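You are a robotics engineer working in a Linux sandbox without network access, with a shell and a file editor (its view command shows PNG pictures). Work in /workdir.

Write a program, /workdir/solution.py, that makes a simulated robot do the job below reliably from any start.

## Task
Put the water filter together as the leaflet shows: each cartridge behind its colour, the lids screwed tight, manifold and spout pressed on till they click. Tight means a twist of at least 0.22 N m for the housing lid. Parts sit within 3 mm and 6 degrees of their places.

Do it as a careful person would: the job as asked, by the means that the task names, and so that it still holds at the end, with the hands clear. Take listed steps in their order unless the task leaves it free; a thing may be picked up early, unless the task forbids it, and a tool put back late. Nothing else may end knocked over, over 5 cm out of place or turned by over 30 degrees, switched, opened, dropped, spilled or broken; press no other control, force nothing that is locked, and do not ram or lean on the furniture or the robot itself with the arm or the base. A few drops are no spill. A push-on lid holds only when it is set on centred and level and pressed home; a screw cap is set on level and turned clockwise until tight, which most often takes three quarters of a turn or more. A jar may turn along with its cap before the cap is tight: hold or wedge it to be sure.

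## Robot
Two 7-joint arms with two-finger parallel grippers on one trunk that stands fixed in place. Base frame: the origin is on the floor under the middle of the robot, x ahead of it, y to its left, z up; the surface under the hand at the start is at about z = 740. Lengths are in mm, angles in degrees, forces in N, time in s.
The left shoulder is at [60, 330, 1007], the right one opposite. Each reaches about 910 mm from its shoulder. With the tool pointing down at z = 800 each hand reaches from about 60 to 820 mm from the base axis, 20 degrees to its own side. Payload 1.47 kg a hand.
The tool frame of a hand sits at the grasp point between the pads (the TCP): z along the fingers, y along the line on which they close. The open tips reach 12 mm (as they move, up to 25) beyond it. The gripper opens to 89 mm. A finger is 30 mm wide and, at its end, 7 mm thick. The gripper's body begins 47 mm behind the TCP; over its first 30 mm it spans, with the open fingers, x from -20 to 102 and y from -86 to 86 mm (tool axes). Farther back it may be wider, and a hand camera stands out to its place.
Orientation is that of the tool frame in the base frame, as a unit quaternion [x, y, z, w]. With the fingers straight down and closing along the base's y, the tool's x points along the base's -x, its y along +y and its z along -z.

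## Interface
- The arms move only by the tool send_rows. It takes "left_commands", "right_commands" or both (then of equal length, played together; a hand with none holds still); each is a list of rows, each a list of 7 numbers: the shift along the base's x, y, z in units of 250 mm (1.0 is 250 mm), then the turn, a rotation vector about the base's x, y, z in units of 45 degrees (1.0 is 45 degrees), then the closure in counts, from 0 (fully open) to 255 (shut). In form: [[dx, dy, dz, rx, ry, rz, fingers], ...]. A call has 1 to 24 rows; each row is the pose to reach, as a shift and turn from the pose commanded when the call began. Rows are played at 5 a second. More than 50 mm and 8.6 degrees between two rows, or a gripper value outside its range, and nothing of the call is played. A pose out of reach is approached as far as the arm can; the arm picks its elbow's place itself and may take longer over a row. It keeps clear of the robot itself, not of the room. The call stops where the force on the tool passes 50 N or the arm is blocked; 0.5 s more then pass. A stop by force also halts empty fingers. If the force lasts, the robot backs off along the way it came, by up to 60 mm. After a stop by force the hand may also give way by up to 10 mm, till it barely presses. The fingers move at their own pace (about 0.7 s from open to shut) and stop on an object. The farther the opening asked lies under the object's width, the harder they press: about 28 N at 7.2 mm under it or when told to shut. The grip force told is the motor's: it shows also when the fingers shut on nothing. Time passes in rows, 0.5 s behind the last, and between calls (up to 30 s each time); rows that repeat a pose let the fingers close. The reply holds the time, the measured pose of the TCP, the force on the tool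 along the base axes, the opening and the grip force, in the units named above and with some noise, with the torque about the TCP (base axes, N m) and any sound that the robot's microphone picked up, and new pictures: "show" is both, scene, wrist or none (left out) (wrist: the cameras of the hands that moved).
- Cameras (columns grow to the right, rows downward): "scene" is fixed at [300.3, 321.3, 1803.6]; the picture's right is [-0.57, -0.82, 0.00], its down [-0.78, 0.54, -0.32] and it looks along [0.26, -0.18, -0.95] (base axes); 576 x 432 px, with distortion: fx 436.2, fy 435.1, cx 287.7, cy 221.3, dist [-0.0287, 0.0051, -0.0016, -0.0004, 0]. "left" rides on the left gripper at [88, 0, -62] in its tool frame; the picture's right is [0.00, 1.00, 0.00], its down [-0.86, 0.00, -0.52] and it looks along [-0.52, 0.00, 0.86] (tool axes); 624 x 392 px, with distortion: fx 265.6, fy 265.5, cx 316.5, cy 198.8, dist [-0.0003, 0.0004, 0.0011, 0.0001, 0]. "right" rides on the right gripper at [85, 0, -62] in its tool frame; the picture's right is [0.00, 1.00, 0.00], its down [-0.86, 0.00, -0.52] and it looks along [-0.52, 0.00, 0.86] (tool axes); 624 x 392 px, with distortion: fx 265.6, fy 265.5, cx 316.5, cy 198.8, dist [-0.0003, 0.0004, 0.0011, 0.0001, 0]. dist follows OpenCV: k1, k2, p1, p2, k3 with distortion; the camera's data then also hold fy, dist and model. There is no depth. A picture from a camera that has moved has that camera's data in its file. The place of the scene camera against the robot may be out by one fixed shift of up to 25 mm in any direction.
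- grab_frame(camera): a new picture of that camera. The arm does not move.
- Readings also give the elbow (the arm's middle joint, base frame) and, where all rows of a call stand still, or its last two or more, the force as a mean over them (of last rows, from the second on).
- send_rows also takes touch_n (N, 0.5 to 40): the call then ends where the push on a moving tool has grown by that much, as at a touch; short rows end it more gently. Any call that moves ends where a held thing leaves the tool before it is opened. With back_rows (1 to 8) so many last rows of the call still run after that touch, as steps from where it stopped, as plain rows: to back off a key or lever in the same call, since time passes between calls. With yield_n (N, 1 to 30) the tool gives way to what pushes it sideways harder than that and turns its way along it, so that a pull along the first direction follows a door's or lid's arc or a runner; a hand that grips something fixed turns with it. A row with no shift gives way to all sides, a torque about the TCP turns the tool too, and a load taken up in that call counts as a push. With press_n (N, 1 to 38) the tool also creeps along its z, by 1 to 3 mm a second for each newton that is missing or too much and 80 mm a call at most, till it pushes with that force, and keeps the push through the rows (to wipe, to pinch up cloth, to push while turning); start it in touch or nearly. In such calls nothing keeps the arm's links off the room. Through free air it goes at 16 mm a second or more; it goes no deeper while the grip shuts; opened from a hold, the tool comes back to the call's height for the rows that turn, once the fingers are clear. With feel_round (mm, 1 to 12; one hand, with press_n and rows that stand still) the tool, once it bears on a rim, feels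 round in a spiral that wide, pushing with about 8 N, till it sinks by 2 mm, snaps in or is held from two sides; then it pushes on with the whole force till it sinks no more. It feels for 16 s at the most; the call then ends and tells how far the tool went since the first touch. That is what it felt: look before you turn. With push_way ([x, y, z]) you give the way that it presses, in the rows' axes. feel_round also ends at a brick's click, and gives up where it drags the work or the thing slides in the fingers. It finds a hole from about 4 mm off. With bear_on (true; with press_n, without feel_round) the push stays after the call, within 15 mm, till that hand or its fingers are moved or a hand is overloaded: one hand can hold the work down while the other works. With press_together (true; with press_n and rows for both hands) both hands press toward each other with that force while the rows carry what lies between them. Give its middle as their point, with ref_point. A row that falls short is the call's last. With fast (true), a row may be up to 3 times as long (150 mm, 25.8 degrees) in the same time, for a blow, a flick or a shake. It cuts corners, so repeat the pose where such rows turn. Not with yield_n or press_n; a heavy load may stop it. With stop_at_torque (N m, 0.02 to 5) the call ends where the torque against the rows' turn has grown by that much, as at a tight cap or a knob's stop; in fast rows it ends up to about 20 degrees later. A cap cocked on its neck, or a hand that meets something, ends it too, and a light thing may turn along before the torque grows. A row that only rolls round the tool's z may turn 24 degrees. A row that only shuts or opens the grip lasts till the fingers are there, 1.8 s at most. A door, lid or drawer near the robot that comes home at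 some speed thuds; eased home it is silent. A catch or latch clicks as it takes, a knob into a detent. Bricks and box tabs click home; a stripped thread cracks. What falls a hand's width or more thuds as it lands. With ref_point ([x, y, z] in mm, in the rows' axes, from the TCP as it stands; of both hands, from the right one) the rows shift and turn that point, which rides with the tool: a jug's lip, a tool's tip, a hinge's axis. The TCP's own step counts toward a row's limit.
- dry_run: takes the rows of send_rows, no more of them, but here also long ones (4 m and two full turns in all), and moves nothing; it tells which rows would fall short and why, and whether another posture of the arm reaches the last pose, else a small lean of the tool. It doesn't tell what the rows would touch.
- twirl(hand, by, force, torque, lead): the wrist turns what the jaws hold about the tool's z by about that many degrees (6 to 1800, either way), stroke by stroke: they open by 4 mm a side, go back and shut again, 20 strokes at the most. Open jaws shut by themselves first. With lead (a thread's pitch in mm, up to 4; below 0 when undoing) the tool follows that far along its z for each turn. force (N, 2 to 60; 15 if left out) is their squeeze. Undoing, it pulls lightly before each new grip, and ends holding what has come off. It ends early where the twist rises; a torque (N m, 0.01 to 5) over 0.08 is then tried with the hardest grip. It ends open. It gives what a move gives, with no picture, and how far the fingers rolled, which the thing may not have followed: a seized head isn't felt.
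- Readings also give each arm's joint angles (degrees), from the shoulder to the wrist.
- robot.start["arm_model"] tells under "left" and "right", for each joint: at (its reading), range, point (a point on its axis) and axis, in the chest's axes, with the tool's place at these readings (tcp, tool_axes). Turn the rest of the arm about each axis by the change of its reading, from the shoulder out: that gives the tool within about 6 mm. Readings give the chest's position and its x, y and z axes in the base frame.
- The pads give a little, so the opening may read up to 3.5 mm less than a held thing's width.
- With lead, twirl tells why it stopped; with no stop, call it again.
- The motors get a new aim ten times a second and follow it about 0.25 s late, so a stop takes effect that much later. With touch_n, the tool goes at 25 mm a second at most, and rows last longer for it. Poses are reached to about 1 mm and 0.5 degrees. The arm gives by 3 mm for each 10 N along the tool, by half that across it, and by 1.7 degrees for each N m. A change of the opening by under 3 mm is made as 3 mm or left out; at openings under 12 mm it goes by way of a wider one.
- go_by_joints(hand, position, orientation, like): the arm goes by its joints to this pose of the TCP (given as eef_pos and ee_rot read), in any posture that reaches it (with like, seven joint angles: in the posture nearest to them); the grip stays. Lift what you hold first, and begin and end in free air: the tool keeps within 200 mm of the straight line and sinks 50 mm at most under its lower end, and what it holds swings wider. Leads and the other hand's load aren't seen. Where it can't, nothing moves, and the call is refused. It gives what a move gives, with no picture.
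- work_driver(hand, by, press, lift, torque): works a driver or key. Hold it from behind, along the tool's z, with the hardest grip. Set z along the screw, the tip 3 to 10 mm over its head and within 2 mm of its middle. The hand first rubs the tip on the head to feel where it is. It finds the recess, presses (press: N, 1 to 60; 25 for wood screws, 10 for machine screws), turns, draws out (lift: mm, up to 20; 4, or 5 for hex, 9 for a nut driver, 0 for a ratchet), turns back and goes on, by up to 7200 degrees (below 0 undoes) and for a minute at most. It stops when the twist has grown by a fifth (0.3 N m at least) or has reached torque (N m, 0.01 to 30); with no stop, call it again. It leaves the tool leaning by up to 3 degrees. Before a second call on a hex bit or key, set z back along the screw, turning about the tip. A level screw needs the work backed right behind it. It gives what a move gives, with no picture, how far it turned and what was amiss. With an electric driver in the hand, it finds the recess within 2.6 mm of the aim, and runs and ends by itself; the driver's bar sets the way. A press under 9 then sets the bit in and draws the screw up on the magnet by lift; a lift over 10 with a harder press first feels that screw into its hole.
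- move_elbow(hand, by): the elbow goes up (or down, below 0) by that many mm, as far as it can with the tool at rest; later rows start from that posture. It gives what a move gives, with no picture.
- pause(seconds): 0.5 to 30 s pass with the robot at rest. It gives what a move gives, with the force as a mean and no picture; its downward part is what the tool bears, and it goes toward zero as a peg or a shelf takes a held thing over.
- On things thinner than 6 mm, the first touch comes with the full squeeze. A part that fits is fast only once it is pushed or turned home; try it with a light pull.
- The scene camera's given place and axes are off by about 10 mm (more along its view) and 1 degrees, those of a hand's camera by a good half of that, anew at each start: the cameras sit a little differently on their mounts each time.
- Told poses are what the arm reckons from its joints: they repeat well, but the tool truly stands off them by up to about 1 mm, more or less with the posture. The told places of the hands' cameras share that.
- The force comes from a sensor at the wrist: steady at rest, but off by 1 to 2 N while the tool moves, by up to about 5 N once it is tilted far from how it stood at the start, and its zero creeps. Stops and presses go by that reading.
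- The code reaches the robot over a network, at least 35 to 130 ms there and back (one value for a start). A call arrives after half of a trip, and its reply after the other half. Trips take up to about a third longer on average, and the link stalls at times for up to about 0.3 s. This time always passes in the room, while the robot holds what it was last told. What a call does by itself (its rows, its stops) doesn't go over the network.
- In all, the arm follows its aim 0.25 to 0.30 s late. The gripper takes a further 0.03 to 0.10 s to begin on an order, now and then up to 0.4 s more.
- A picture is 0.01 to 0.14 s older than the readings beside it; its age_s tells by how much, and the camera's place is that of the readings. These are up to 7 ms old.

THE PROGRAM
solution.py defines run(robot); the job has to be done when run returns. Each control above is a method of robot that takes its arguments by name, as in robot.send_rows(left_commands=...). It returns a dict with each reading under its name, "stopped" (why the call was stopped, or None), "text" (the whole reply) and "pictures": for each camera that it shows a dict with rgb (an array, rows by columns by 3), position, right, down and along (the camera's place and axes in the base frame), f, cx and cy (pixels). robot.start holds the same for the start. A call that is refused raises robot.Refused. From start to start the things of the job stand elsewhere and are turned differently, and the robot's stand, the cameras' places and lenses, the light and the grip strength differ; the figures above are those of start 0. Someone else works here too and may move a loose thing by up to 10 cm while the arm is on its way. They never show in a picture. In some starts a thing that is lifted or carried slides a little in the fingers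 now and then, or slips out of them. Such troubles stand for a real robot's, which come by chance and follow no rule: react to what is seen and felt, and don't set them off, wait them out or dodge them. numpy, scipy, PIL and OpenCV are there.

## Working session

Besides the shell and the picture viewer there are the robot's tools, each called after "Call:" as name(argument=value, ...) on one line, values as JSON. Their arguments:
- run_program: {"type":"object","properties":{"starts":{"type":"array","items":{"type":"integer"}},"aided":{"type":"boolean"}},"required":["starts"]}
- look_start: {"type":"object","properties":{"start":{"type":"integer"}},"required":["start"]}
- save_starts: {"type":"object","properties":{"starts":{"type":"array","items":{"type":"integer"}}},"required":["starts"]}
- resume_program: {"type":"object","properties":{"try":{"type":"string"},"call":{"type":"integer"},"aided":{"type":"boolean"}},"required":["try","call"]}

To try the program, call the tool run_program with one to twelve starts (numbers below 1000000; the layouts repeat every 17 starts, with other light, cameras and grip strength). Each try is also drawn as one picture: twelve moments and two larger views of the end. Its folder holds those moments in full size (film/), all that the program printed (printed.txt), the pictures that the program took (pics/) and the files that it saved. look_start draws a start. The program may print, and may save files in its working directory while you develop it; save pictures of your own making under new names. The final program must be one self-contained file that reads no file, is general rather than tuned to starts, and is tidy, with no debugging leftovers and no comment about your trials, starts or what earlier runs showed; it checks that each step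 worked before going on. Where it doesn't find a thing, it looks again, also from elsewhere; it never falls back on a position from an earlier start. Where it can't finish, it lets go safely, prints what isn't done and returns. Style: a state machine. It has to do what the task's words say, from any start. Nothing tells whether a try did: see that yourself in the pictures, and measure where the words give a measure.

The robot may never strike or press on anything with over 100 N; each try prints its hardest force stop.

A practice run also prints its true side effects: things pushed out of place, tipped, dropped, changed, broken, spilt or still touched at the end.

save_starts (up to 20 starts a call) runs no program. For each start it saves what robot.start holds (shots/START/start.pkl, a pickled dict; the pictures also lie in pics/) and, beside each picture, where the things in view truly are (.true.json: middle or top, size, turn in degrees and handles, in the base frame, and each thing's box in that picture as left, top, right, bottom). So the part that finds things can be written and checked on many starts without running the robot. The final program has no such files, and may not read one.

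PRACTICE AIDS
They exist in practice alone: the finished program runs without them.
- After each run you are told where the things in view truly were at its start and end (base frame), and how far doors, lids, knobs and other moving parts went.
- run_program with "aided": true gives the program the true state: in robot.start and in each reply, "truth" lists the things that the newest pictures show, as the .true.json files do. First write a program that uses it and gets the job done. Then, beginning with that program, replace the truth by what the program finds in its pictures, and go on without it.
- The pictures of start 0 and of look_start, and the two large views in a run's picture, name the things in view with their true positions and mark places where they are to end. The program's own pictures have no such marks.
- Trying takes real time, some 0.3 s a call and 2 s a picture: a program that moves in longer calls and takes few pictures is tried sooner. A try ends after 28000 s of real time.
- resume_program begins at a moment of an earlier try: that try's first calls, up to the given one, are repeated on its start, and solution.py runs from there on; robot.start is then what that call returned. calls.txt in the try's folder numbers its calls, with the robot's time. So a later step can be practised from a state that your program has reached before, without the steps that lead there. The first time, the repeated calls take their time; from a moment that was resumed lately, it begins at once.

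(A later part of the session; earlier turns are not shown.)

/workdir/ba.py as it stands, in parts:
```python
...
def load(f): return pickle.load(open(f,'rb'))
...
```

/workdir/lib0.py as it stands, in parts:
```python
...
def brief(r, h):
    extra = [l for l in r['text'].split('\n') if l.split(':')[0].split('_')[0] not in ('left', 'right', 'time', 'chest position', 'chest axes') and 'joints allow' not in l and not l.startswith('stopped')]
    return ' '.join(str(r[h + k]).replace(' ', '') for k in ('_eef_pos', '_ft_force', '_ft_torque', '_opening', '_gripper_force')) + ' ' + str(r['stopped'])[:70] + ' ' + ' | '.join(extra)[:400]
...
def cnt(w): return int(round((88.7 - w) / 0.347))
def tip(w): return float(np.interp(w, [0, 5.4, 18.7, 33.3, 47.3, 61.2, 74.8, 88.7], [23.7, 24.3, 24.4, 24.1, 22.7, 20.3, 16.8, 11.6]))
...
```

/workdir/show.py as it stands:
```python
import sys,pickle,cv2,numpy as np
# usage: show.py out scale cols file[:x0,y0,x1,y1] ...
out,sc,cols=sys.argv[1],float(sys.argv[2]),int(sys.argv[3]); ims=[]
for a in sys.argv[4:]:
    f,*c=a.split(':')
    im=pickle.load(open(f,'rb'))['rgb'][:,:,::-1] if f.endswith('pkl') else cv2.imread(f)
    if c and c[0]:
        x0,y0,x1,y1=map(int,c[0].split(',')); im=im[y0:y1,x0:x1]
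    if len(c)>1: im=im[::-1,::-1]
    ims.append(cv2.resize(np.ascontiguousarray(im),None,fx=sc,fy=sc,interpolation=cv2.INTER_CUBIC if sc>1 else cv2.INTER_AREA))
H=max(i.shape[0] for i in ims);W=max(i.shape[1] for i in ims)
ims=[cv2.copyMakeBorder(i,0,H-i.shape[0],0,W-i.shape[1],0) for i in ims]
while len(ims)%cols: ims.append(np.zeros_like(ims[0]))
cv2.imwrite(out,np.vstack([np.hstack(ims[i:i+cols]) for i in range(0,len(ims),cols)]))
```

Call:
run_program(starts=[1], aided=true)

```text
start 1: the program ran to its end; ended at 111 s after 89 calls; force stops 0; side effects: none; picture: runs/007_start1/film.png
truly, at the start (base frame, mm): water filter base middle [570.0, -1.0, 817.0], turned -82.0 degrees; sediment cartridge middle [645.0, 310.0, 796.0], turned -90.0 degrees; sealing ring middle [442.0, 142.0, 742.0], turned 10.0 degrees; carbon cartridge middle [645.0, 227.0, 796.0], turned -90.0 degrees; sealing ring middle [714.0, 402.0, 758.0], turned -147.0 degrees; mineral cartridge middle [645.0, 393.0, 796.0], turned -90.0 degrees; sealing ring middle [617.0, 479.0, 742.0], turned 15.0 degrees; housing lid middle [483.0, -229.0, 772.0], turned -88.0 degrees; housing lid middle [486.0, -312.0, 772.0], turned -88.0 degrees; housing lid middle [489.0, -395.0, 772.0], turned -88.0 degrees; pipe manifold middle [576.0, -308.0, 767.0], turned -88.0 degrees; swivel spout middle [650.0, -302.0, 795.0], turned -178.0 degrees; filter lid tray middle [561.0, -309.0, 758.0], turned -88.0 degrees
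truly, at the end (base frame, mm): water filter base middle [570.0, -1.0, 817.0], turned -82.0 degrees; sediment cartridge middle [645.0, 310.0, 796.0], turned -90.0 degrees; sealing ring middle [442.0, 142.0, 742.0], turned 10.0 degrees; carbon cartridge middle [645.0, 227.0, 796.0], turned -90.0 degrees; sealing ring middle [714.0, 402.0, 758.0], turned -147.0 degrees; mineral cartridge middle [645.0, 393.0, 796.0], turned -90.0 degrees; sealing ring middle [618.0, 479.0, 742.0], turned 14.0 degrees; housing lid middle [483.0, -229.0, 772.0], turned -88.0 degrees; housing lid middle [486.0, -312.0, 772.0], turned -88.0 degrees; housing lid middle [489.0, -395.0, 772.0], turned -88.0 degrees; pipe manifold middle [576.0, -308.0, 767.0], turned -88.0 degrees; swivel spout middle [650.0, -302.0, 795.0], turned -178.0 degrees; cartridge tray middle [585.0, 310.0, 748.0], turned -90.0 degrees; filter lid tray middle [561.0, -309.0, 758.0], turned -88.0 degrees
, 5.0])]
lift [586.4,474.4,845.1] [0.0,-0.4,-0.3] [0.06,0.02,0.01] 55.0 0.1 None  [([617.0, 479.0, 742.0], 0, [57.0, 57.0, 5.0])]
touch [601.7,476.4,775.2] [-0.1,-0.3,0.0] [0.04,-0.01,0.04] 64.0 0.0 stopped in row 10 (left hand): the force on the tool changed by as muc left hand out of reach, approached as far as the arm can: row 9 (row 9: joint 7 at its end (1 is at the shoulder); short by 4.0 mm and 1.0 degrees)
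53 grip [601.9,476.5,777.2] [0.0,-0.5,0.2] [0.04,0.01,0.0] 52.6 0.6 None  [([617.0, 479.0, 742.0], 0, [57.0, 57.0, 5.0])]
lift [601.5,476.3,792.0] [0.0,-0.3,-0.1] [0.05,0.0,0.02] 52.6 0.1 None  [([617.0, 479.0, 742.0], 0, [57.0, 57.0, 5.0])]
lift [601.6,475.4,832.0] [0.0,-0.2,0.0] [0.04,0.02,0.0] 52.6 0.1 None  [([617.0, 479.0, 742.0], 0, [57.0, 57.0, 5.0])]
touch [608.5,475.8,775.0] [-0.1,-0.4,0.0] [0.07,0.0,0.01] 64.0 0.1 stopped in row 3 (left hand): the force on the tool changed by as much 
50 grip [608.1,475.0,777.7] [-0.4,-0.1,0.4] [0.02,-0.01,0.01] 49.9 0.1 None  [([617.0, 479.0, 742.0], 0, [57.0, 57.0, 5.0])]
lift [608.1,475.5,792.7] [0.2,-0.3,-0.3] [0.05,0.04,0.0] 49.9 0.0 None  [([617.0, 479.0, 742.0], 0, [57.0, 57.0, 5.0])]
lift [607.3,477.0,832.9] [0.2,-0.2,-0.5] [0.06,0.03,0.01] 49.9 0.2 None  [([617.0, 479.0, 742.0], 0, [57.0, 57.0, 5.0])]
touch [616.1,475.6,774.9] [-0.1,-0.2,0.1] [0.04,0.0,0.01] 64.0 0.1 stopped in row 3 (left hand): the force on the tool changed by as much 
46 grip [616.4,475.7,777.9] [0.0,-0.1,-0.2] [0.02,0.02,-0.01] 46.0 0.0 None  [([617.0, 479.0, 742.0], 0, [57.0, 57.0, 5.0])]
lift [616.1,475.6,793.0] [0.2,-0.2,-0.3] [0.03,0.05,0.0] 46.0 0.0 None  [([617.0, 479.0, 742.0], 0, [57.0, 57.0, 5.0])]
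lift [615.9,477.5,833.4] [0.1,-0.2,0.0] [0.03,0.02,0.01] 46.0 0.0 None  [([617.0, 479.0, 742.0], 0, [57.0, 57.0, 5.0])]
touch [632.2,477.3,769.7] [0.8,0.2,2.2] [-0.01,0.05,0.01] 21.4 0.0 stopped in row 8 (left hand): the force on the tool changed by as much left hand out of reach, approached as far as the arm can: row 8 (row 8: joint 7 at its end (1 is at the shoulder); short by 3.0 mm and 1.0 degrees)
wall grip [632.0,478.6,769.4] [-1.4,-0.8,2.9] [0.08,0.04,0.02] 0.0 21.9 None  [([618.0, 479.0, 744.0], 2, [57.0, 57.0, 5.0])]
STOP left stopped in row 2 (left hand): the held thing left the tool; the commanded pose is now the measured one
lift [632.1,478.9,812.8] [0.1,-0.3,-0.3] [0.06,0.01,0.01] 0.0 22.5 stopped in row 2 (left hand): the held thing left the tool; the comman  [([618.0, 479.0, 742.0], 0, [57.0, 57.0, 5.0])]
```

```bash
cd /workdir; R=$(ls -d runs/* | tail -1); echo $R; python3 show.py tmp/a.png 1.6 5 $(for s in a c; do for k in 55 53 50 46 w; do  echo $R/r${k}_$s.pkl:200,180,430,350:r; done; done)
```

```text
runs/007_start1
```

View /workdir/tmp/a.png

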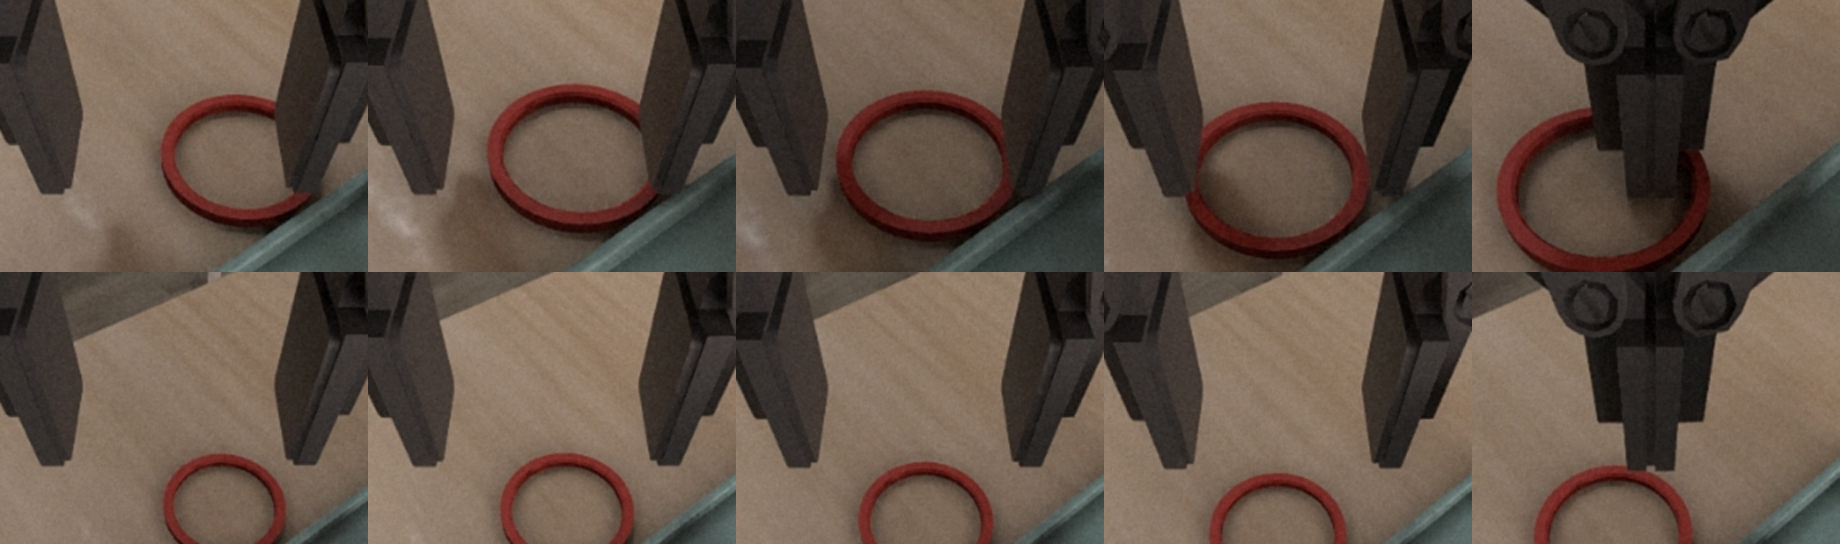

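```bash
cd /workdir; cat > lib1.py <<'EOF'
import numpy as np, cv2, math, pickle, os
from scipy.spatial.transform import Rotation as Rot
from lib0 import brief, cnt, tip, H, U, V, Z
DOWN = Rot.from_quat([0, 1, 0, 0])
def swing(n):
    n = np.array(n, float) / np.linalg.norm(n); ax = np.cross(Z, n); s = np.linalg.norm(ax)
    return Rot.from_rotvec(ax / max(s, 1e-9) * math.atan2(s, n[2]))
def att(yaw, n=Z): return swing(n) * Rot.from_euler('z', yaw, degrees=True) * DOWN
def split(R):
    t = swing(-R.apply(Z)); return t.as_rotvec(degrees=True), (t.inv() * R * DOWN.inv()).as_rotvec(degrees=True)[2]
class Hand:
    def __init__(s, robot, name, state):
        s.r, s.name, s.state = robot, name, state; s.side = 1 if name == 'left' else -1; s.grip = 0
        s.sh = np.array([60, 330 * s.side, 1007.])
    pos = property(lambda s: np.array(s.state[s.name + '_eef_pos'], float))
    rot = property(lambda s: Rot.from_quat(s.state[s.name + '_ee_rot']))
    joints = property(lambda s: s.state[s.name + '_joint angles'])
    def az(s, p): return math.degrees(math.atan2(p[1] - s.sh[1], p[0] - s.sh[0]))
    def call(s, f, **kw):
        r = getattr(s.r, f)(**kw); s.state.update(r); return r
    def rows(s, rows, **kw):
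        return s.call('send_rows', **{s.name + '_commands': [[float(x) for x in q] for q in rows]}, **kw)
    def move(s, p=None, R=None, w=None, step=45, astep=8, hold=0, **kw):
        p0, R0 = s.pos, s.rot
        p = p0 if p is None else np.array(p, float)
        if w is not None: s.grip = min(255, max(0, cnt(w)))
        t0, y0 = split(R0); t1, y1 = t0, y0
        if R is not None:
            t1, y1 = split(R)
            tw0 = s.side * (y0 - s.az(p0)); tw0 += 360 * round((s.joints[6] + 165 - tw0) / 360)
            tw1 = (s.side * (y1 - s.az(p)) + 10) % 360 - 10
            y1 = y0 + s.side * (tw1 - tw0) + s.az(p) - s.az(p0)
        n = max(1, int(math.ceil(max(np.linalg.norm(p - p0) / step, (np.linalg.norm(t1 - t0) + abs(y1 - y0)) / astep))))
        way = [(p0 + (p - p0) * f, Rot.from_rotvec(t0 + (t1 - t0) * f, degrees=True) * Rot.from_euler('z', y0 + (y1 - y0) * f, degrees=True) * DOWN) for f in np.arange(1, n + 1) / n]
        way += [way[-1]] * hold
        while way:
            part, way = way[:21], way[21:]
            r = s.rows([list((q - p0) / 250) + list((Q * R0.inv()).as_rotvec(degrees=True) / 45) + [s.grip] for q, Q in part], **kw)
            p0, R0 = part[-1]
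            if r['stopped']:
                if 'touch_n' not in kw: print('STOP', r['stopped'][:150])
                break
        if 'out of reach' in r['text']: print('SHORT', p, s.pos, s.joints)
        return r
    def fine(s, p, R=None):
        for _ in range(3):
            r = s.move(p, R, hold=1)
            if np.linalg.norm(s.pos - p) < 0.35: break
        return r
    def snap(s, name, what=None):
        r = s.r.grab_frame(camera=s.name); d = dict(r['pictures'][s.name]); d['truth'] = r.get('truth'); d['tcp'] = s.pos; d['quat'] = s.rot.as_quat()
        pickle.dump(d, open(name + '.pkl', 'wb'))
        if what: return [(t['centre'], t['tilt'], t['yaw']) for t in r['truth'] if what in t['name'] and np.linalg.norm(np.array(t['centre'][:2]) - s.pos[:2]) < 70]
    def b(s, r): return brief(r, s.name)
def hands(robot):
    st = dict(robot.start); return Hand(robot, 'left', st), Hand(robot, 'right', st)
EOF
cat > solution.py <<'EOF'
import sys; sys.path.insert(0, '/workdir')
from lib1 import *
def run(robot):
    L, Rh = hands(robot)
    c = np.array([617, 479, 742.5]); R = att(90)
    print(L.joints); L.move([600, 479, 960], R, w=64); print(L.joints)
    for w in (55, 53, 50, 46):
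        L.move(c + Z * 35); L.fine(c + Z * 25)
        r = L.move(c + Z * (tip(64) - 6), step=2, touch_n=2); print('touch', L.b(r)[:80])
        r = L.move(L.pos + Z * (tip(w) - tip(64) - 0.3), w=w, hold=4); print(w, 'grip', L.b(r), L.snap(f'r{w}_a', 'ring'))
        r = L.move(L.pos + Z * 15, step=3, hold=2); print('lift', L.b(r), L.snap(f'r{w}_b', 'ring'))
        r = L.move(L.pos + Z * 80, hold=2); print('lift', L.b(r), L.snap(f'r{w}_c', 'ring'))
        L.move(L.pos - Z * 93); L.move(w=64, hold=3)
        c[:2] = L.snap(f'r{w}_d', 'ring')[0][0][:2]
    g = c + [25, 0, 0]
    L.move(g + Z * 45, w=22, hold=2); L.fine(g + Z * 28)
    r = L.move(g + Z * (tip(22) - 6), step=2, touch_n=2); print('touch', L.b(r)[:80])
    r = L.move(L.pos + Z * 0.3, w=0, hold=4); print('wall grip', L.b(r), L.snap('rw_a', 'ring'))
    r = L.move(L.pos + Z * 50, hold=2); print('lift', L.b(r), L.snap('rw_c', 'ring'))
EOF
python3 -c "
import pickle
for s in range(17):
    d=pickle.load(open(f'shots/{s}/start.pkl','rb')); print(s,d['left_joint angles'],d['right_joint angles'])"
```

```text
0 [40.4, -29.1, -19.9, 120.8, -9.5, 87.0, -156.6] [7.5, 19.1, 30.0, 90.2, -9.8, 73.5, -141.0]
1 [-20.8, -16.3, -25.5, 125.5, -7.4, 69.4, 137.3] [83.4, -17.5, -50.5, 118.0, -14.1, 73.8, -141.8]
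2 [66.2, -20.9, -38.5, 125.2, -13.5, 71.9, -146.1] [28.7, -5.6, 0.9, 114.6, 0.0, 70.9, -150.4]
3 [-27.3, -15.6, 5.7, 122.8, 1.7, 72.7, 157.6] [38.3, -6.5, 3.7, 108.7, 0.4, 77.8, -138.1]
4 [36.0, -26.2, -16.1, 124.5, -7.1, 80.7, -157.4] [60.9, -23.8, -22.4, 120.1, -9.0, 82.1, -138.5]
5 [-34.0, -25.2, 16.8, 124.0, 7.2, 80.3, 160.0] [25.2, 5.8, 13.3, 97.8, -1.4, 76.6, -141.3]
6 [-54.6, -19.4, 30.7, 111.2, 9.8, 85.8, 153.9] [32.5, 11.1, 9.8, 88.2, -1.9, 80.9, -137.6]
7 [-29.7, -15.9, -17.5, 121.7, -5.0, 73.6, 134.8] [48.1, -16.4, -10.2, 117.2, -2.9, 79.0, -141.1]
8 [-27.8, -16.4, -23.4, 111.2, -6.5, 84.0, 130.3] [28.2, 2.4, 7.3, 104.9, -0.3, 72.9, -144.7]
9 [-52.1, -17.6, 38.8, 125.3, 11.7, 68.9, 161.1] [35.5, 9.0, 4.8, 89.2, -0.9, 81.7, -139.5]
10 [-28.0, -16.0, 5.7, 122.4, 1.6, 73.5, 156.8] [27.9, 5.2, 9.9, 95.3, -0.9, 79.6, -142.0]
11 [-59.6, -39.0, 42.3, 130.2, 25.3, 81.6, 151.8] [9.3, 25.5, 30.2, 81.1, -12.9, 76.8, -140.1]
12 [-27.5, -16.8, -23.7, 115.5, -6.8, 80.1, 130.8] [28.6, 1.1, 6.1, 102.9, -0.1, 75.9, -145.3]
13 [-53.8, -15.5, 7.9, 117.2, 2.1, 78.1, 133.4] [83.1, -27.3, -48.5, 116.9, -20.4, 82.4, -139.1]
14 [88.2, -30.4, -64.7, 120.8, -28.4, 75.0, -145.2] [82.7, -23.3, -49.4, 118.5, -17.9, 77.7, -140.3]
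15 [-61.6, -33.3, 36.7, 127.0, 19.4, 81.3, 147.3] [27.4, 3.3, 8.3, 90.1, -0.5, 86.6, -144.2]
16 [35.7, -24.6, -15.0, 117.1, -6.2, 86.8, -157.7] [86.2, -20.9, -51.1, 112.8, -16.3, 81.0, -140.2]
```

Call:
run_program(starts=[1], aided=true)

```text
start 1: the program ran to its end; ended at 75 s after 67 calls; force stops 1, the hardest at 50 N; side effects: wf ring2 is still touched; picture: runs/008_start1/film.png
truly, at the start (base frame, mm): water filter base middle [570.0, -1.0, 817.0], turned -82.0 degrees; sediment cartridge middle [645.0, 310.0, 796.0], turned -90.0 degrees; sealing ring middle [442.0, 142.0, 742.0], turned 10.0 degrees; carbon cartridge middle [645.0, 227.0, 796.0], turned -90.0 degrees; sealing ring middle [714.0, 402.0, 758.0], turned -147.0 degrees; mineral cartridge middle [645.0, 393.0, 796.0], turned -90.0 degrees; sealing ring middle [617.0, 479.0, 742.0], turned 15.0 degrees; housing lid middle [483.0, -229.0, 772.0], turned -88.0 degrees; housing lid middle [486.0, -312.0, 772.0], turned -88.0 degrees; housing lid middle [489.0, -395.0, 772.0], turned -88.0 degrees; pipe manifold middle [576.0, -308.0, 767.0], turned -88.0 degrees; swivel spout middle [650.0, -302.0, 795.0], turned -178.0 degrees; filter lid tray middle [561.0, -309.0, 758.0], turned -88.0 degrees
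truly, at the end (base frame, mm): water filter base middle [570.0, -1.0, 817.0], turned -82.0 degrees; sediment cartridge middle [645.0, 310.0, 796.0], turned -90.0 degrees; sealing ring middle [442.0, 142.0, 742.0], turned 10.0 degrees; carbon cartridge middle [645.0, 227.0, 796.0], turned -90.0 degrees; sealing ring middle [728.0, 401.0, 756.0], turned -147.0 degrees; mineral cartridge middle [739.0, 397.0, 774.0], turned -83.0 degrees; sealing ring middle [618.0, 479.0, 792.0], turned 15.0 degrees; housing lid middle [483.0, -229.0, 772.0], turned -88.0 degrees; housing lid middle [486.0, -312.0, 772.0], turned -88.0 degrees; housing lid middle [489.0, -395.0, 772.0], turned -88.0 degrees; pipe manifold middle [576.0, -308.0, 767.0], turned -88.0 degrees; swivel spout middle [650.0, -302.0, 795.0], turned -178.0 degrees; cartridge tray middle [585.0, 310.0, 748.0], turned -90.0 degrees; filter lid tray middle [561.0, -309.0, 758.0], turned -88.0 degrees
[-20.8, -16.3, -25.5, 125.5, -7.4, 69.4, 137.3]
[-2.5, 18.3, -15.0, 95.3, 4.8, 67.2, -108.9]
touch [616.9,478.2,760.4] [-0.4,-0.1,0.6] [0.01,-0.02,-0.02] 64.0 0.1 stopped in row 6
55 grip [617.4,478.2,762.1] [-0.3,0.1,1.5] [0.0,-0.02,-0.02] 55.0 0.3 None  [([617.0, 479.0, 742.0], 0, 15.0)]
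lift [616.8,478.5,776.5] [-0.1,-0.2,0.2] [0.02,0.02,-0.03] 55.0 0.1 None  [([617.0, 479.0, 742.0], 0, 15.0)]
lift [617.1,478.8,857.0] [-0.1,0.0,-0.2] [0.0,-0.01,0.0] 55.0 0.1 None  [([617.0, 479.0, 742.0], 0, 15.0)]
touch [616.3,479.1,760.5] [-0.4,-0.1,0.6] [0.01,-0.02,-0.02] 64.0 0.0 stopped in row 6
53 grip [616.4,479.0,762.5] [-0.5,-0.1,0.3] [0.02,0.0,-0.03] 53.4 1.8 None  [([616.0, 479.0, 743.0], 0, 15.0)]
lift [616.2,478.9,777.2] [0.0,-0.2,-0.2] [0.01,0.01,-0.01] 52.6 0.0 None  [([616.0, 479.0, 742.0], 0, 15.0)]
lift [616.5,478.7,857.9] [-0.1,-0.1,-0.1] [0.01,0.0,0.0] 52.6 0.0 None  [([616.0, 479.0, 742.0], 0, 15.0)]
touch [616.7,478.8,760.4] [-0.4,0.1,0.4] [-0.02,0.0,-0.02] 64.0 0.0 stopped in row 6 (
50 grip [617.2,478.7,762.9] [-0.7,-0.3,0.7] [0.03,-0.04,-0.03] 50.7 1.8 None  [([617.0, 479.0, 743.0], 0, 15.0)]
lift [617.2,478.8,777.8] [-0.3,-0.2,0.2] [0.0,-0.03,-0.01] 49.9 0.2 None  [([617.0, 479.0, 742.0], 0, 15.0)]
lift [617.3,478.8,857.9] [-0.1,-0.2,-0.1] [0.02,-0.01,0.0] 49.9 0.1 None  [([617.0, 479.0, 742.0], 0, 15.0)]
STOP stopped in row 3 (left hand): the force on the tool passed its limit at 50 N (the readings are from after the stop); the commanded pose is now the mea
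touch [617.1,479.5,760.5] [-0.4,-0.3,0.0] [0.04,-0.03,-0.02] 64.0 0.1 stopped in row 6
46 grip [617.0,479.7,763.6] [0.6,-0.2,1.6] [0.06,-0.08,-0.01] 46.8 1.8 None stops so far: 1, the hardest at 50 N [([617.0, 479.0, 743.0], 0, 14.0)]
lift [616.9,479.4,778.5] [-0.2,-0.2,-0.2] [0.05,-0.02,0.0] 46.0 0.2 None stops so far: 1, the hardest at 50 N [([616.0, 479.0, 742.0], 0, 15.0)]
lift [617.1,479.1,858.4] [-0.2,-0.3,0.0] [0.05,-0.02,0.0] 46.0 0.1 None stops so far: 1, the hardest at 50 N [([616.0, 479.0, 742.0], 0, 15.0)]
touch [641.7,478.7,765.4] [-0.1,-0.2,0.3] [0.05,0.0,0.0] 21.4 0.2 stopped in row 5 (le
wall grip [641.6,478.7,765.4] [-0.1,-0.3,0.0] [0.05,-0.01,0.0] 8.6 27.7 None stops so far: 1, the hardest at 50 N [([618.0, 479.0, 743.0], 0, 15.0)]
lift [641.4,478.6,815.8] [0.0,-0.3,-0.2] [0.04,0.01,0.0] 8.6 27.7 None stops so far: 1, the hardest at 50 N [([618.0, 479.0, 792.0], 1, 15.0)]
```

```bash
cd /workdir; R=$(ls -d runs/* | tail -1); echo $R; head -4 $R/printed.txt; python3 show.py tmp/a.png 1.6 5 $(for s in a c; do for k in 55 53 50 46 w; do  echo $R/r${k}_$s.pkl:200,180,430,350:r; done; done)
```

```text
runs/008_start1
[-20.8, -16.3, -25.5, 125.5, -7.4, 69.4, 137.3]
[-2.5, 18.3, -15.0, 95.3, 4.8, 67.2, -108.9]
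touch [616.9,478.2,760.4] [-0.4,-0.1,0.6] [0.01,-0.02,-0.02] 64.0 0.1 stopped in row 6
55 grip [617.4,478.2,762.1] [-0.3,0.1,1.5] [0.0,-0.02,-0.02] 55.0 0.3 None  [([617.0, 479.0, 742.0], 0, 15.0)]
```

View /workdir/tmp/a.png

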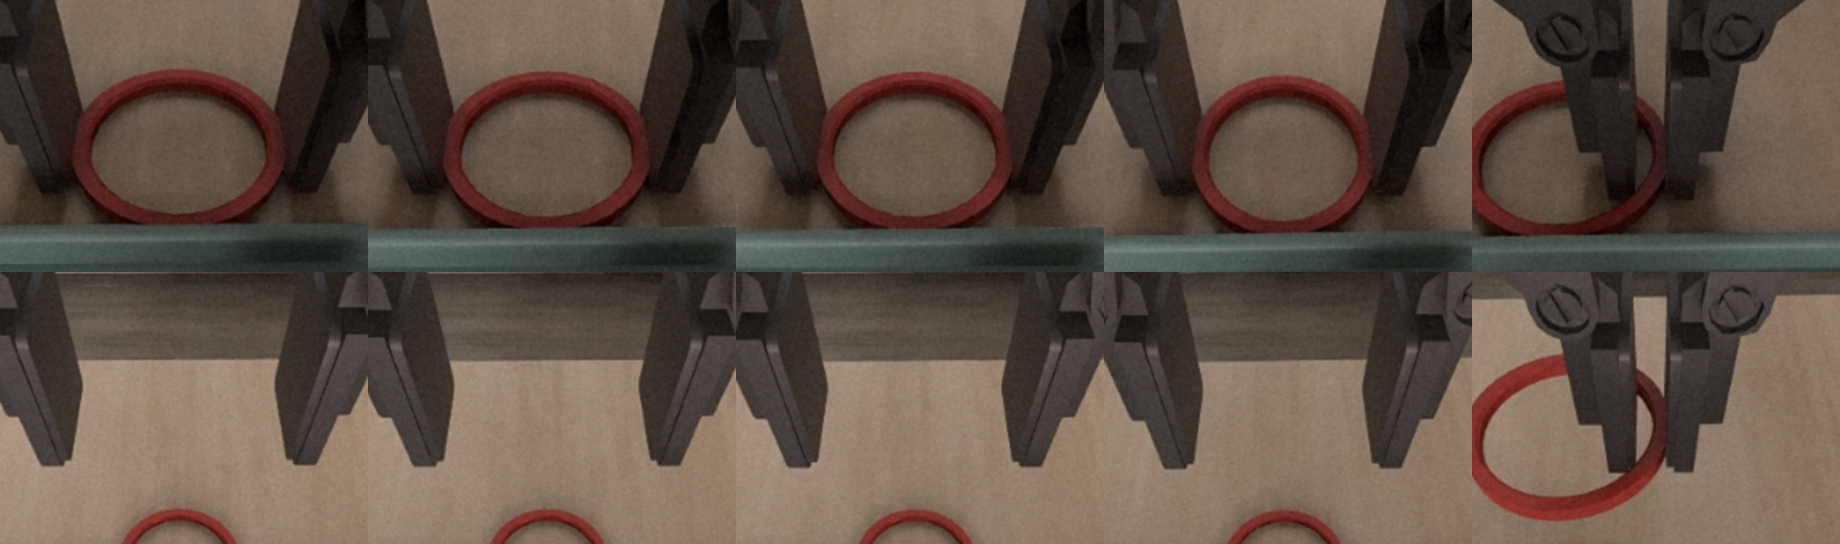

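```bash
cd /workdir
cat >> lib1.py <<'EOF'
from scipy.optimize import least_squares
NOM = Rot.from_matrix(np.array([[0,1,0],[-0.856,0,-0.517],[-0.517,0,0.856]]).T).as_matrix()
def tproj(X, c=(83.6,-1.6,-73), r=(-.4,-.05,.05)):
    Y = (X - c) @ (NOM @ Rot.from_rotvec(r, degrees=True).as_matrix()); return Y[:, :2] / Y[:, 2:] * 265.55 + [316.5, 198.8]
def held_ring(name, sgn):
    a = pickle.load(open(name + '.pkl', 'rb'))['rgb'].astype(float)
    m = (a[...,0]>1.7*a[...,1])&(a[...,0]>30)&(a[...,1]<1.35*a[...,2]); t = np.linspace(0, 2*np.pi, 121)
    ring = lambda x: x[:3] + Rot.from_rotvec([x[3], x[4], 0], degrees=True).apply(26*np.c_[np.cos(t), np.sin(t), 0*t])
    x0 = np.array([0, sgn*24, 21, 0, 0.]); yy, xx = np.nonzero(m); u = np.c_[xx, yy]
    u = u[np.linalg.norm(u[:, None] - tproj(ring(x0))[None], axis=2).min(1) < 25][::4]
    def res(x):
        q = tproj(ring(x)); tt = np.diff(q, axis=0); n = np.c_[-tt[:,1], tt[:,0]]/np.linalg.norm(tt, axis=1)[:,None]; q = (q[1:]+q[:-1])/2
        k = np.linalg.norm(u[:,None]-q[None], axis=2).argmin(1); return ((u-q[k])*n[k]).sum(1)
    return least_squares(res, x0).x
EOF
cat > solution.py <<'EOF'
import sys; sys.path.insert(0, '/workdir')
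from lib1 import *
def run(robot):
    L, Rh = hands(robot)
    for k, (c, n, yaw, sgn, off) in enumerate((([534.6, 516.2, 753], [-0.153, -0.02, 0.988], 40, -1, 0), ([490.6, 352.4, 754.3], [-0.44, -0.014, 0.898], 270, 1, 1.5), ([599.8, 359.1, 753.2], [-0.002, -0.141, 0.99], 270, -1, 2.5))):
        c = np.array(c); n = np.array(n); R = att(yaw, n); g = c - R.apply([0, sgn * 25, 0])
        L.move([L.pos[0], L.pos[1], 970]); L.move([g[0] - 30, g[1], 970], R, w=22)
        L.move(g + n * 50); L.fine(g + n * 30)
        r = L.move(g + n * (24.4 - 5), step=2, touch_n=2); print('touch', round((L.pos - c) @ n - 24.4, 1), L.b(r)[:80])
        r = L.move(L.pos + n * 0.3, w=0, hold=4); print('grip', L.b(r))
        L.move(L.pos + n * 30); L.move([g[0], g[1], 950]); 
        L.move(H[k] + [0, 0, 200], att(20), hold=1)
        t = L.snap(f'ring{k}_a', 'ring'); x = held_ring(f'ring{k}_a', sgn); print('held', x.round(1), t, (L.pos + L.rot.apply(x[:3])).round(1))
        R = att(20) * Rot.from_rotvec([x[3], x[4], 0], degrees=True).inv()
        p = H[k] + [0, off, 130 + 9] - R.apply(x[:3])
        L.fine(p, R)
        r = L.move(p - Z * 10, step=2, touch_n=2); print('down', L.b(r)[:80], L.snap(f'ring{k}_b', 'ring'), (H[k]).round(1))
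        r = L.move(w=20, hold=3); print(L.b(r)); L.move(L.pos + Z * 30); print(L.snap(f'ring{k}_c', 'ring'))
EOF
grep -n . runs/005_start0/calls.txt | sed -n '33,42p'
```

```text
33:33 57.5 s send_rows
34:34 58.4 s send_rows
35:35 63.1 s send_rows
36:36 65.6 s send_rows
37:37 66.7 s send_rows
38:38 70.0 s send_rows
39:39 71.5 s send_rows
40:40 72.4 s send_rows
41:41 75.0 s send_rows
42:42 75.1 s grab_frame
```

Call:
resume_program(try="005_start0", call=37, aided=true)

```text
start 0: the program ran to its end; ended at 170 s after 64 calls; force stops 0; side effects: none; picture: runs/009_start0/film.png
truly, at the start (base frame, mm): water filter base middle [575.0, 155.0, 817.0], turned -92.0 degrees; sediment cartridge middle [714.0, 459.0, 796.0], turned 179.0 degrees; sealing ring middle [535.0, 516.0, 753.0], turned -47.0 degrees; carbon cartridge middle [695.0, 377.0, 796.0], turned -90.0 degrees; sealing ring middle [491.0, 352.0, 754.0], turned 102.0 degrees; mineral cartridge middle [698.0, 625.0, 790.0], turned -11.0 degrees; sealing ring middle [600.0, 359.0, 753.0], turned -48.0 degrees; housing lid middle [560.0, -77.0, 772.0], turned -90.0 degrees; housing lid middle [560.0, -160.0, 772.0], turned -90.0 degrees; housing lid middle [560.0, -243.0, 772.0], turned -90.0 degrees; pipe manifold middle [650.0, -160.0, 767.0], turned -90.0 degrees; swivel spout middle [725.0, -156.0, 795.0], turned -180.0 degrees; filter lid tray middle [635.0, -160.0, 758.0], turned -90.0 degrees; water filter leaflet middle [892.0, 156.0, 873.0], turned -90.0 degrees
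truly, at the end (base frame, mm): water filter base middle [575.0, 155.0, 817.0], turned -92.0 degrees; sediment cartridge middle [588.0, 261.0, 820.0], turned 151.0 degrees; sealing ring middle [535.0, 516.0, 753.0], turned -47.0 degrees; carbon cartridge middle [584.0, 176.0, 820.0], turned -120.0 degrees; sealing ring middle [491.0, 352.0, 754.0], turned 102.0 degrees; mineral cartridge middle [581.0, 89.0, 820.0], turned -55.0 degrees; sealing ring middle [581.0, 91.0, 847.0], turned 58.0 degrees; housing lid middle [560.0, -77.0, 772.0], turned -90.0 degrees; housing lid middle [560.0, -160.0, 772.0], turned -90.0 degrees; housing lid middle [560.0, -243.0, 772.0], turned -90.0 degrees; pipe manifold middle [650.0, -160.0, 767.0], turned -90.0 degrees; swivel spout middle [725.0, -156.0, 795.0], turned -180.0 degrees; filter lid tray middle [635.0, -160.0, 758.0], turned -90.0 degrees; water filter leaflet middle [892.0, 156.0, 873.0], turned -90.0 degrees; cartridge tray middle [635.0, 460.0, 748.0], turned -90.0 degrees
touch 8.4 [513.5,534.6,783.3] [-1.1,-1.2,2.2] [0.04,0.04,0.03] 21.8 0.2 stopped in row 2 (
grip [513.0,534.1,783.1] [0.1,0.1,0.0] [-0.02,0.02,-0.01] 0.0 22.1 None 
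held [  0. -24.  21.   0.   0.] [] [595.  236.3 919. ]
down [578.3,281.7,889.3] [0.3,0.0,0.0] [0.05,0.03,0.0] 0.0 23.1 None  [] [586.4 259.1 740. ]
[577.9,283.2,888.9] [-0.3,2.7,-0.3] [0.08,0.02,-0.01] 20.1 0.0 None 
[]
touch 5.4 [454.9,351.8,770.0] [-0.4,-0.5,0.8] [0.01,-0.04,0.0] 22.8 0.1 stopped in row 2 (
grip [455.0,351.8,770.0] [-0.1,-0.3,0.0] [0.04,-0.02,0.01] 0.0 22.5 None 
held [ 0. 24. 21.  0.  0.] [] [574.6 197.3 919.5]
down [591.4,153.6,894.0] [0.2,-0.2,0.3] [0.01,-0.03,0.0] 0.0 22.0 stopped in row 5 (l [] [583.3 174.1 740. ]
[591.4,153.0,894.7] [0.1,-1.4,2.9] [0.04,0.08,0.01] 19.7 0.0 None 
[]
touch -5.1 [624.2,356.7,772.4] [-0.7,-0.4,2.1] [0.0,0.03,-0.01] 23.1 0.2 None 
grip [624.2,356.7,772.5] [0.1,-0.3,0.1] [0.04,0.0,0.0] 8.8 27.6 None 
held [  0.9 -22.8  17.1  -0.5  -0.2] [([589.0, 67.0, 920.0], 0, 62.0)] [587.5  67.1 922.7]
down [573.1,113.0,894.5] [0.1,-0.3,0.1] [0.05,0.01,-0.01] 8.8 28.1 stopped in row 3 ( [([582.0, 91.0, 875.0], 1, 62.0)] [580.2  89.2 740. ]
[573.2,113.0,894.6] [0.0,0.2,0.6] [-0.02,-0.02,0.0] 20.1 0.0 None 
[([581.0, 91.0, 847.0], 21, 58.0)]
```

```bash
cd /workdir; R=$(ls -d runs/* | tail -1); echo $R; head -4 $R/printed.txt; python3 show.py tmp/a.png 1.6 3 $(for s in a b c; do for k in 0 1 2; do  echo $R/ring${k}_$s.pkl:150,150,480,350:r; done; done)
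```

```text
runs/009_start0
touch 8.4 [513.5,534.6,783.3] [-1.1,-1.2,2.2] [0.04,0.04,0.03] 21.8 0.2 stopped in row 2 (
grip [513.0,534.1,783.1] [0.1,0.1,0.0] [-0.02,0.02,-0.01] 0.0 22.1 None 
held [  0. -24.  21.   0.   0.] [] [595.  236.3 919. ]
down [578.3,281.7,889.3] [0.3,0.0,0.0] [0.05,0.03,0.0] 0.0 23.1 None  [] [586.4 259.1 740. ]
```

View /workdir/tmp/a.png

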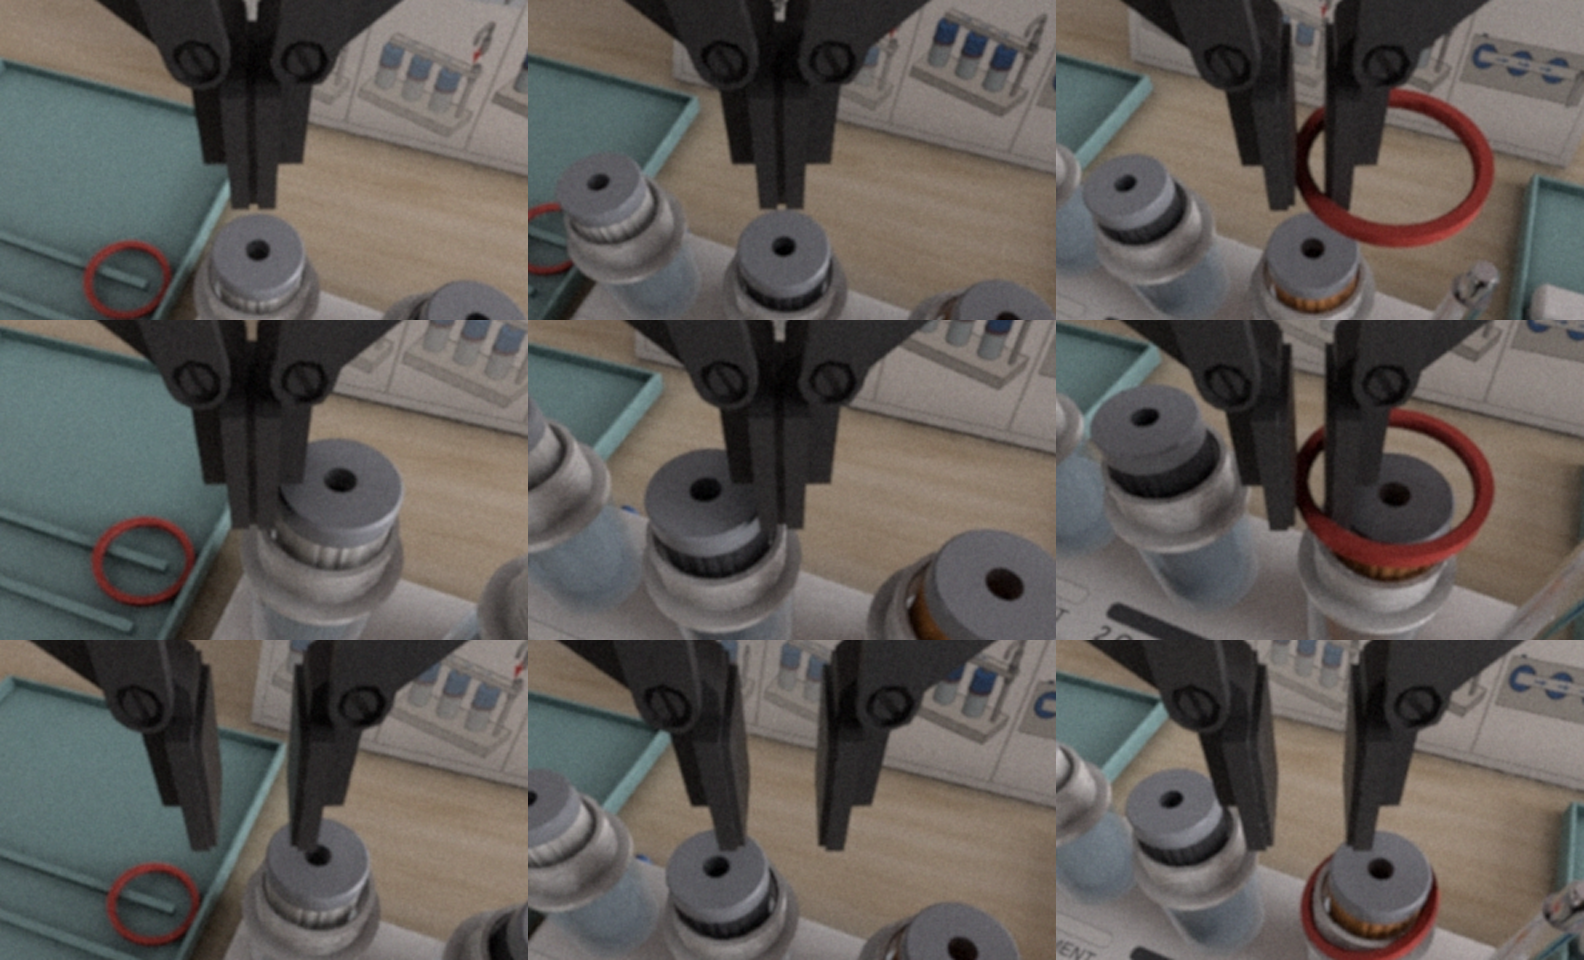

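```bash
cd /workdir; cat > solution.py <<'EOF'
import sys; sys.path.insert(0, '/workdir')
from lib1 import *
def run(robot):
    L, Rh = hands(robot)
    k = 2
    L.move(H[k] + [0, 0, 180], att(0), w=47.5); L.fine(H[k] + [0, 0, 122 + tip(47.5)]); print(L.snap('p0', 'ring'))
    for i, f in enumerate((2, 6, 12, 20)):
        r = L.move(H[k] + [0, 0, 99 + tip(47.5)], step=2, touch_n=f); print(f, L.b(r)[:80], L.snap(f'p{i + 1}', 'ring'))
    L.move(H[k] + [0, 0, 150]); print(L.snap('p5', 'ring'))
EOF
```

```text
(no output)
```

Call:
resume_program(try="009_start0", call=101, aided=true)

```text
start 0: the program ran to its end; ended at 182 s after 14 calls; force stops 0; side effects: none; picture: runs/010_start0/film.png
truly, at the start (base frame, mm): water filter base middle [575.0, 155.0, 817.0], turned -92.0 degrees; sediment cartridge middle [714.0, 459.0, 796.0], turned 179.0 degrees; sealing ring middle [535.0, 516.0, 753.0], turned -47.0 degrees; carbon cartridge middle [695.0, 377.0, 796.0], turned -90.0 degrees; sealing ring middle [491.0, 352.0, 754.0], turned 102.0 degrees; mineral cartridge middle [698.0, 625.0, 790.0], turned -11.0 degrees; sealing ring middle [600.0, 359.0, 753.0], turned -48.0 degrees; housing lid middle [560.0, -77.0, 772.0], turned -90.0 degrees; housing lid middle [560.0, -160.0, 772.0], turned -90.0 degrees; housing lid middle [560.0, -243.0, 772.0], turned -90.0 degrees; pipe manifold middle [650.0, -160.0, 767.0], turned -90.0 degrees; swivel spout middle [725.0, -156.0, 795.0], turned -180.0 degrees; filter lid tray middle [635.0, -160.0, 758.0], turned -90.0 degrees; water filter leaflet middle [892.0, 156.0, 873.0], turned -90.0 degrees
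truly, at the end (base frame, mm): water filter base middle [574.0, 155.0, 817.0], turned -92.0 degrees; sediment cartridge middle [587.0, 261.0, 820.0], turned 151.0 degrees; sealing ring middle [535.0, 516.0, 753.0], turned -47.0 degrees; carbon cartridge middle [583.0, 176.0, 820.0], turned -120.0 degrees; sealing ring middle [491.0, 352.0, 754.0], turned 102.0 degrees; mineral cartridge middle [580.0, 89.0, 820.0], turned -55.0 degrees; sealing ring middle [580.0, 92.0, 848.0], turned 57.0 degrees; housing lid middle [560.0, -77.0, 772.0], turned -90.0 degrees; housing lid middle [560.0, -160.0, 772.0], turned -90.0 degrees; housing lid middle [560.0, -243.0, 772.0], turned -90.0 degrees; pipe manifold middle [650.0, -160.0, 767.0], turned -90.0 degrees; swivel spout middle [725.0, -156.0, 795.0], turned -180.0 degrees; filter lid tray middle [635.0, -160.0, 758.0], turned -90.0 degrees; water filter leaflet middle [892.0, 156.0, 873.0], turned -90.0 degrees; cartridge tray middle [635.0, 460.0, 748.0], turned -90.0 degrees
[([581.0, 91.0, 847.0], 21, 58.0)]
2 [579.7,88.1,874.6] [0.2,-0.8,0.2] [0.01,0.03,-0.01] 47.9 0.7 stopped in row 7 (l [([581.0, 92.0, 852.0], 8, 59.0)]
6 [579.7,88.6,871.3] [-0.5,-1.3,-1.2] [0.04,-0.01,0.0] 47.6 0.9 stopped in row 4 ( [([581.0, 92.0, 848.0], 22, 57.0)]
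12 [579.8,89.0,871.6] [-1.0,-0.6,-0.1] [-0.11,0.03,0.04] 47.3 25.3 stopped in row 5 [([581.0, 92.0, 848.0], 23, 57.0)]
20 [579.8,88.8,871.2] [-8.9,2.5,16.4] [0.3,0.17,0.06] 47.3 25.8 None  [([581.0, 92.0, 848.0], 20, 58.0)]
[([580.0, 92.0, 848.0], 23, 57.0)]
```

```bash
cd /workdir; tail -2 runs/009_start0/calls.txt; R=$(ls -d runs/* | tail -1); echo $R; python3 show.py tmp/a.png 2 3 $(for k in 0 1 2 3 4 5; do  echo $R/p${k}.pkl:200,150,430,330:r; done)
```

```text
100 169.3 s send_rows
101 169.4 s grab_frame
runs/010_start0
```

View /workdir/tmp/a.png

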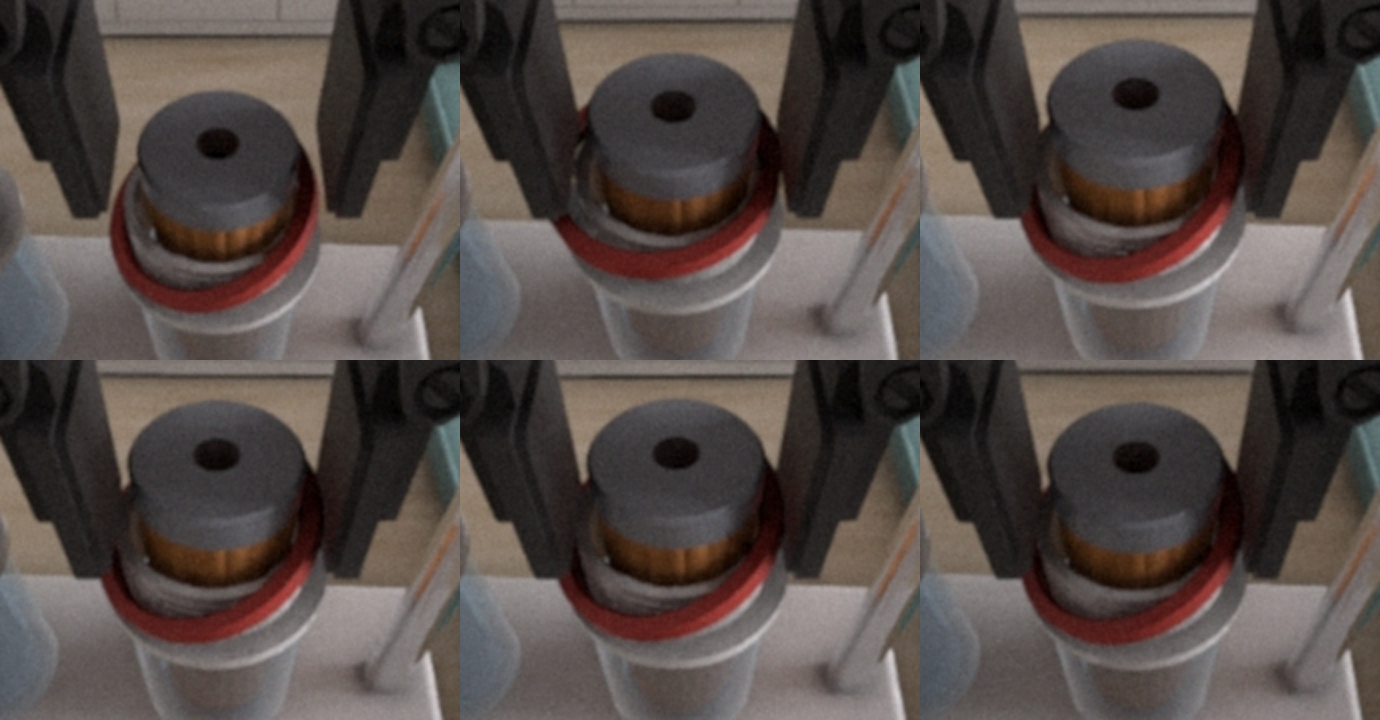

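```bash
cd /workdir
cat > solution.py <<'EOF'
import sys; sys.path.insert(0, '/workdir')
from lib1 import *
def run(robot):
    L, Rh = hands(robot)
    L.move([560, 150, 970], w=76); Rh.move([450, -450, 1000], att(-40))
    for k, c in enumerate(([560, -77, 746], [560, -160, 746])):
        c = np.array(c, float); gz = 8 + tip(56)
        L.move([c[0], c[1], 960], att(270), w=76); L.move(c + Z * 80); L.fine(c + Z * gz)
        r = L.move(w=0, hold=4); print('grip', L.b(r))
        L.move(c + Z * 70); L.move([c[0], c[1] + 20, 960]); P = H[k] + [0.7, 0, 0]
        L.move(P + Z * 220, att(290)); L.fine(P + Z * (135 + gz)); print(L.snap(f'l{k}_a', 'lid'), L.joints)
        L.fine(P + Z * (116 + gz))
        r = L.move(P + Z * (95 + gz), step=2, touch_n=4); print('down', (L.pos[2] - gz).round(1), L.b(r)[:80], L.snap(f'l{k}_b', 'lid'))
        if k == 0:
            for i in range(12):
                r = L.rows([[0, 0, 0, 0, 0, -8 * j / 45, 255] for j in (1, 2, 3, 3, 3)], press_n=6, stop_at_torque=0.3); print(i, round(split(L.rot)[1]), L.b(r))
                if r['stopped']: break
        else:
            r = L.call('twirl', hand='left', by=720, force=25, torque=0.3, lead=3); print(L.b(r), r['time'])
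        print(L.snap(f'l{k}_c', 'lid'), L.snap(f'l{k}_c', 'base'))
        L.move(w=68, hold=3); L.move(L.pos + Z * 60)
EOF
```

```text
(no output)
```

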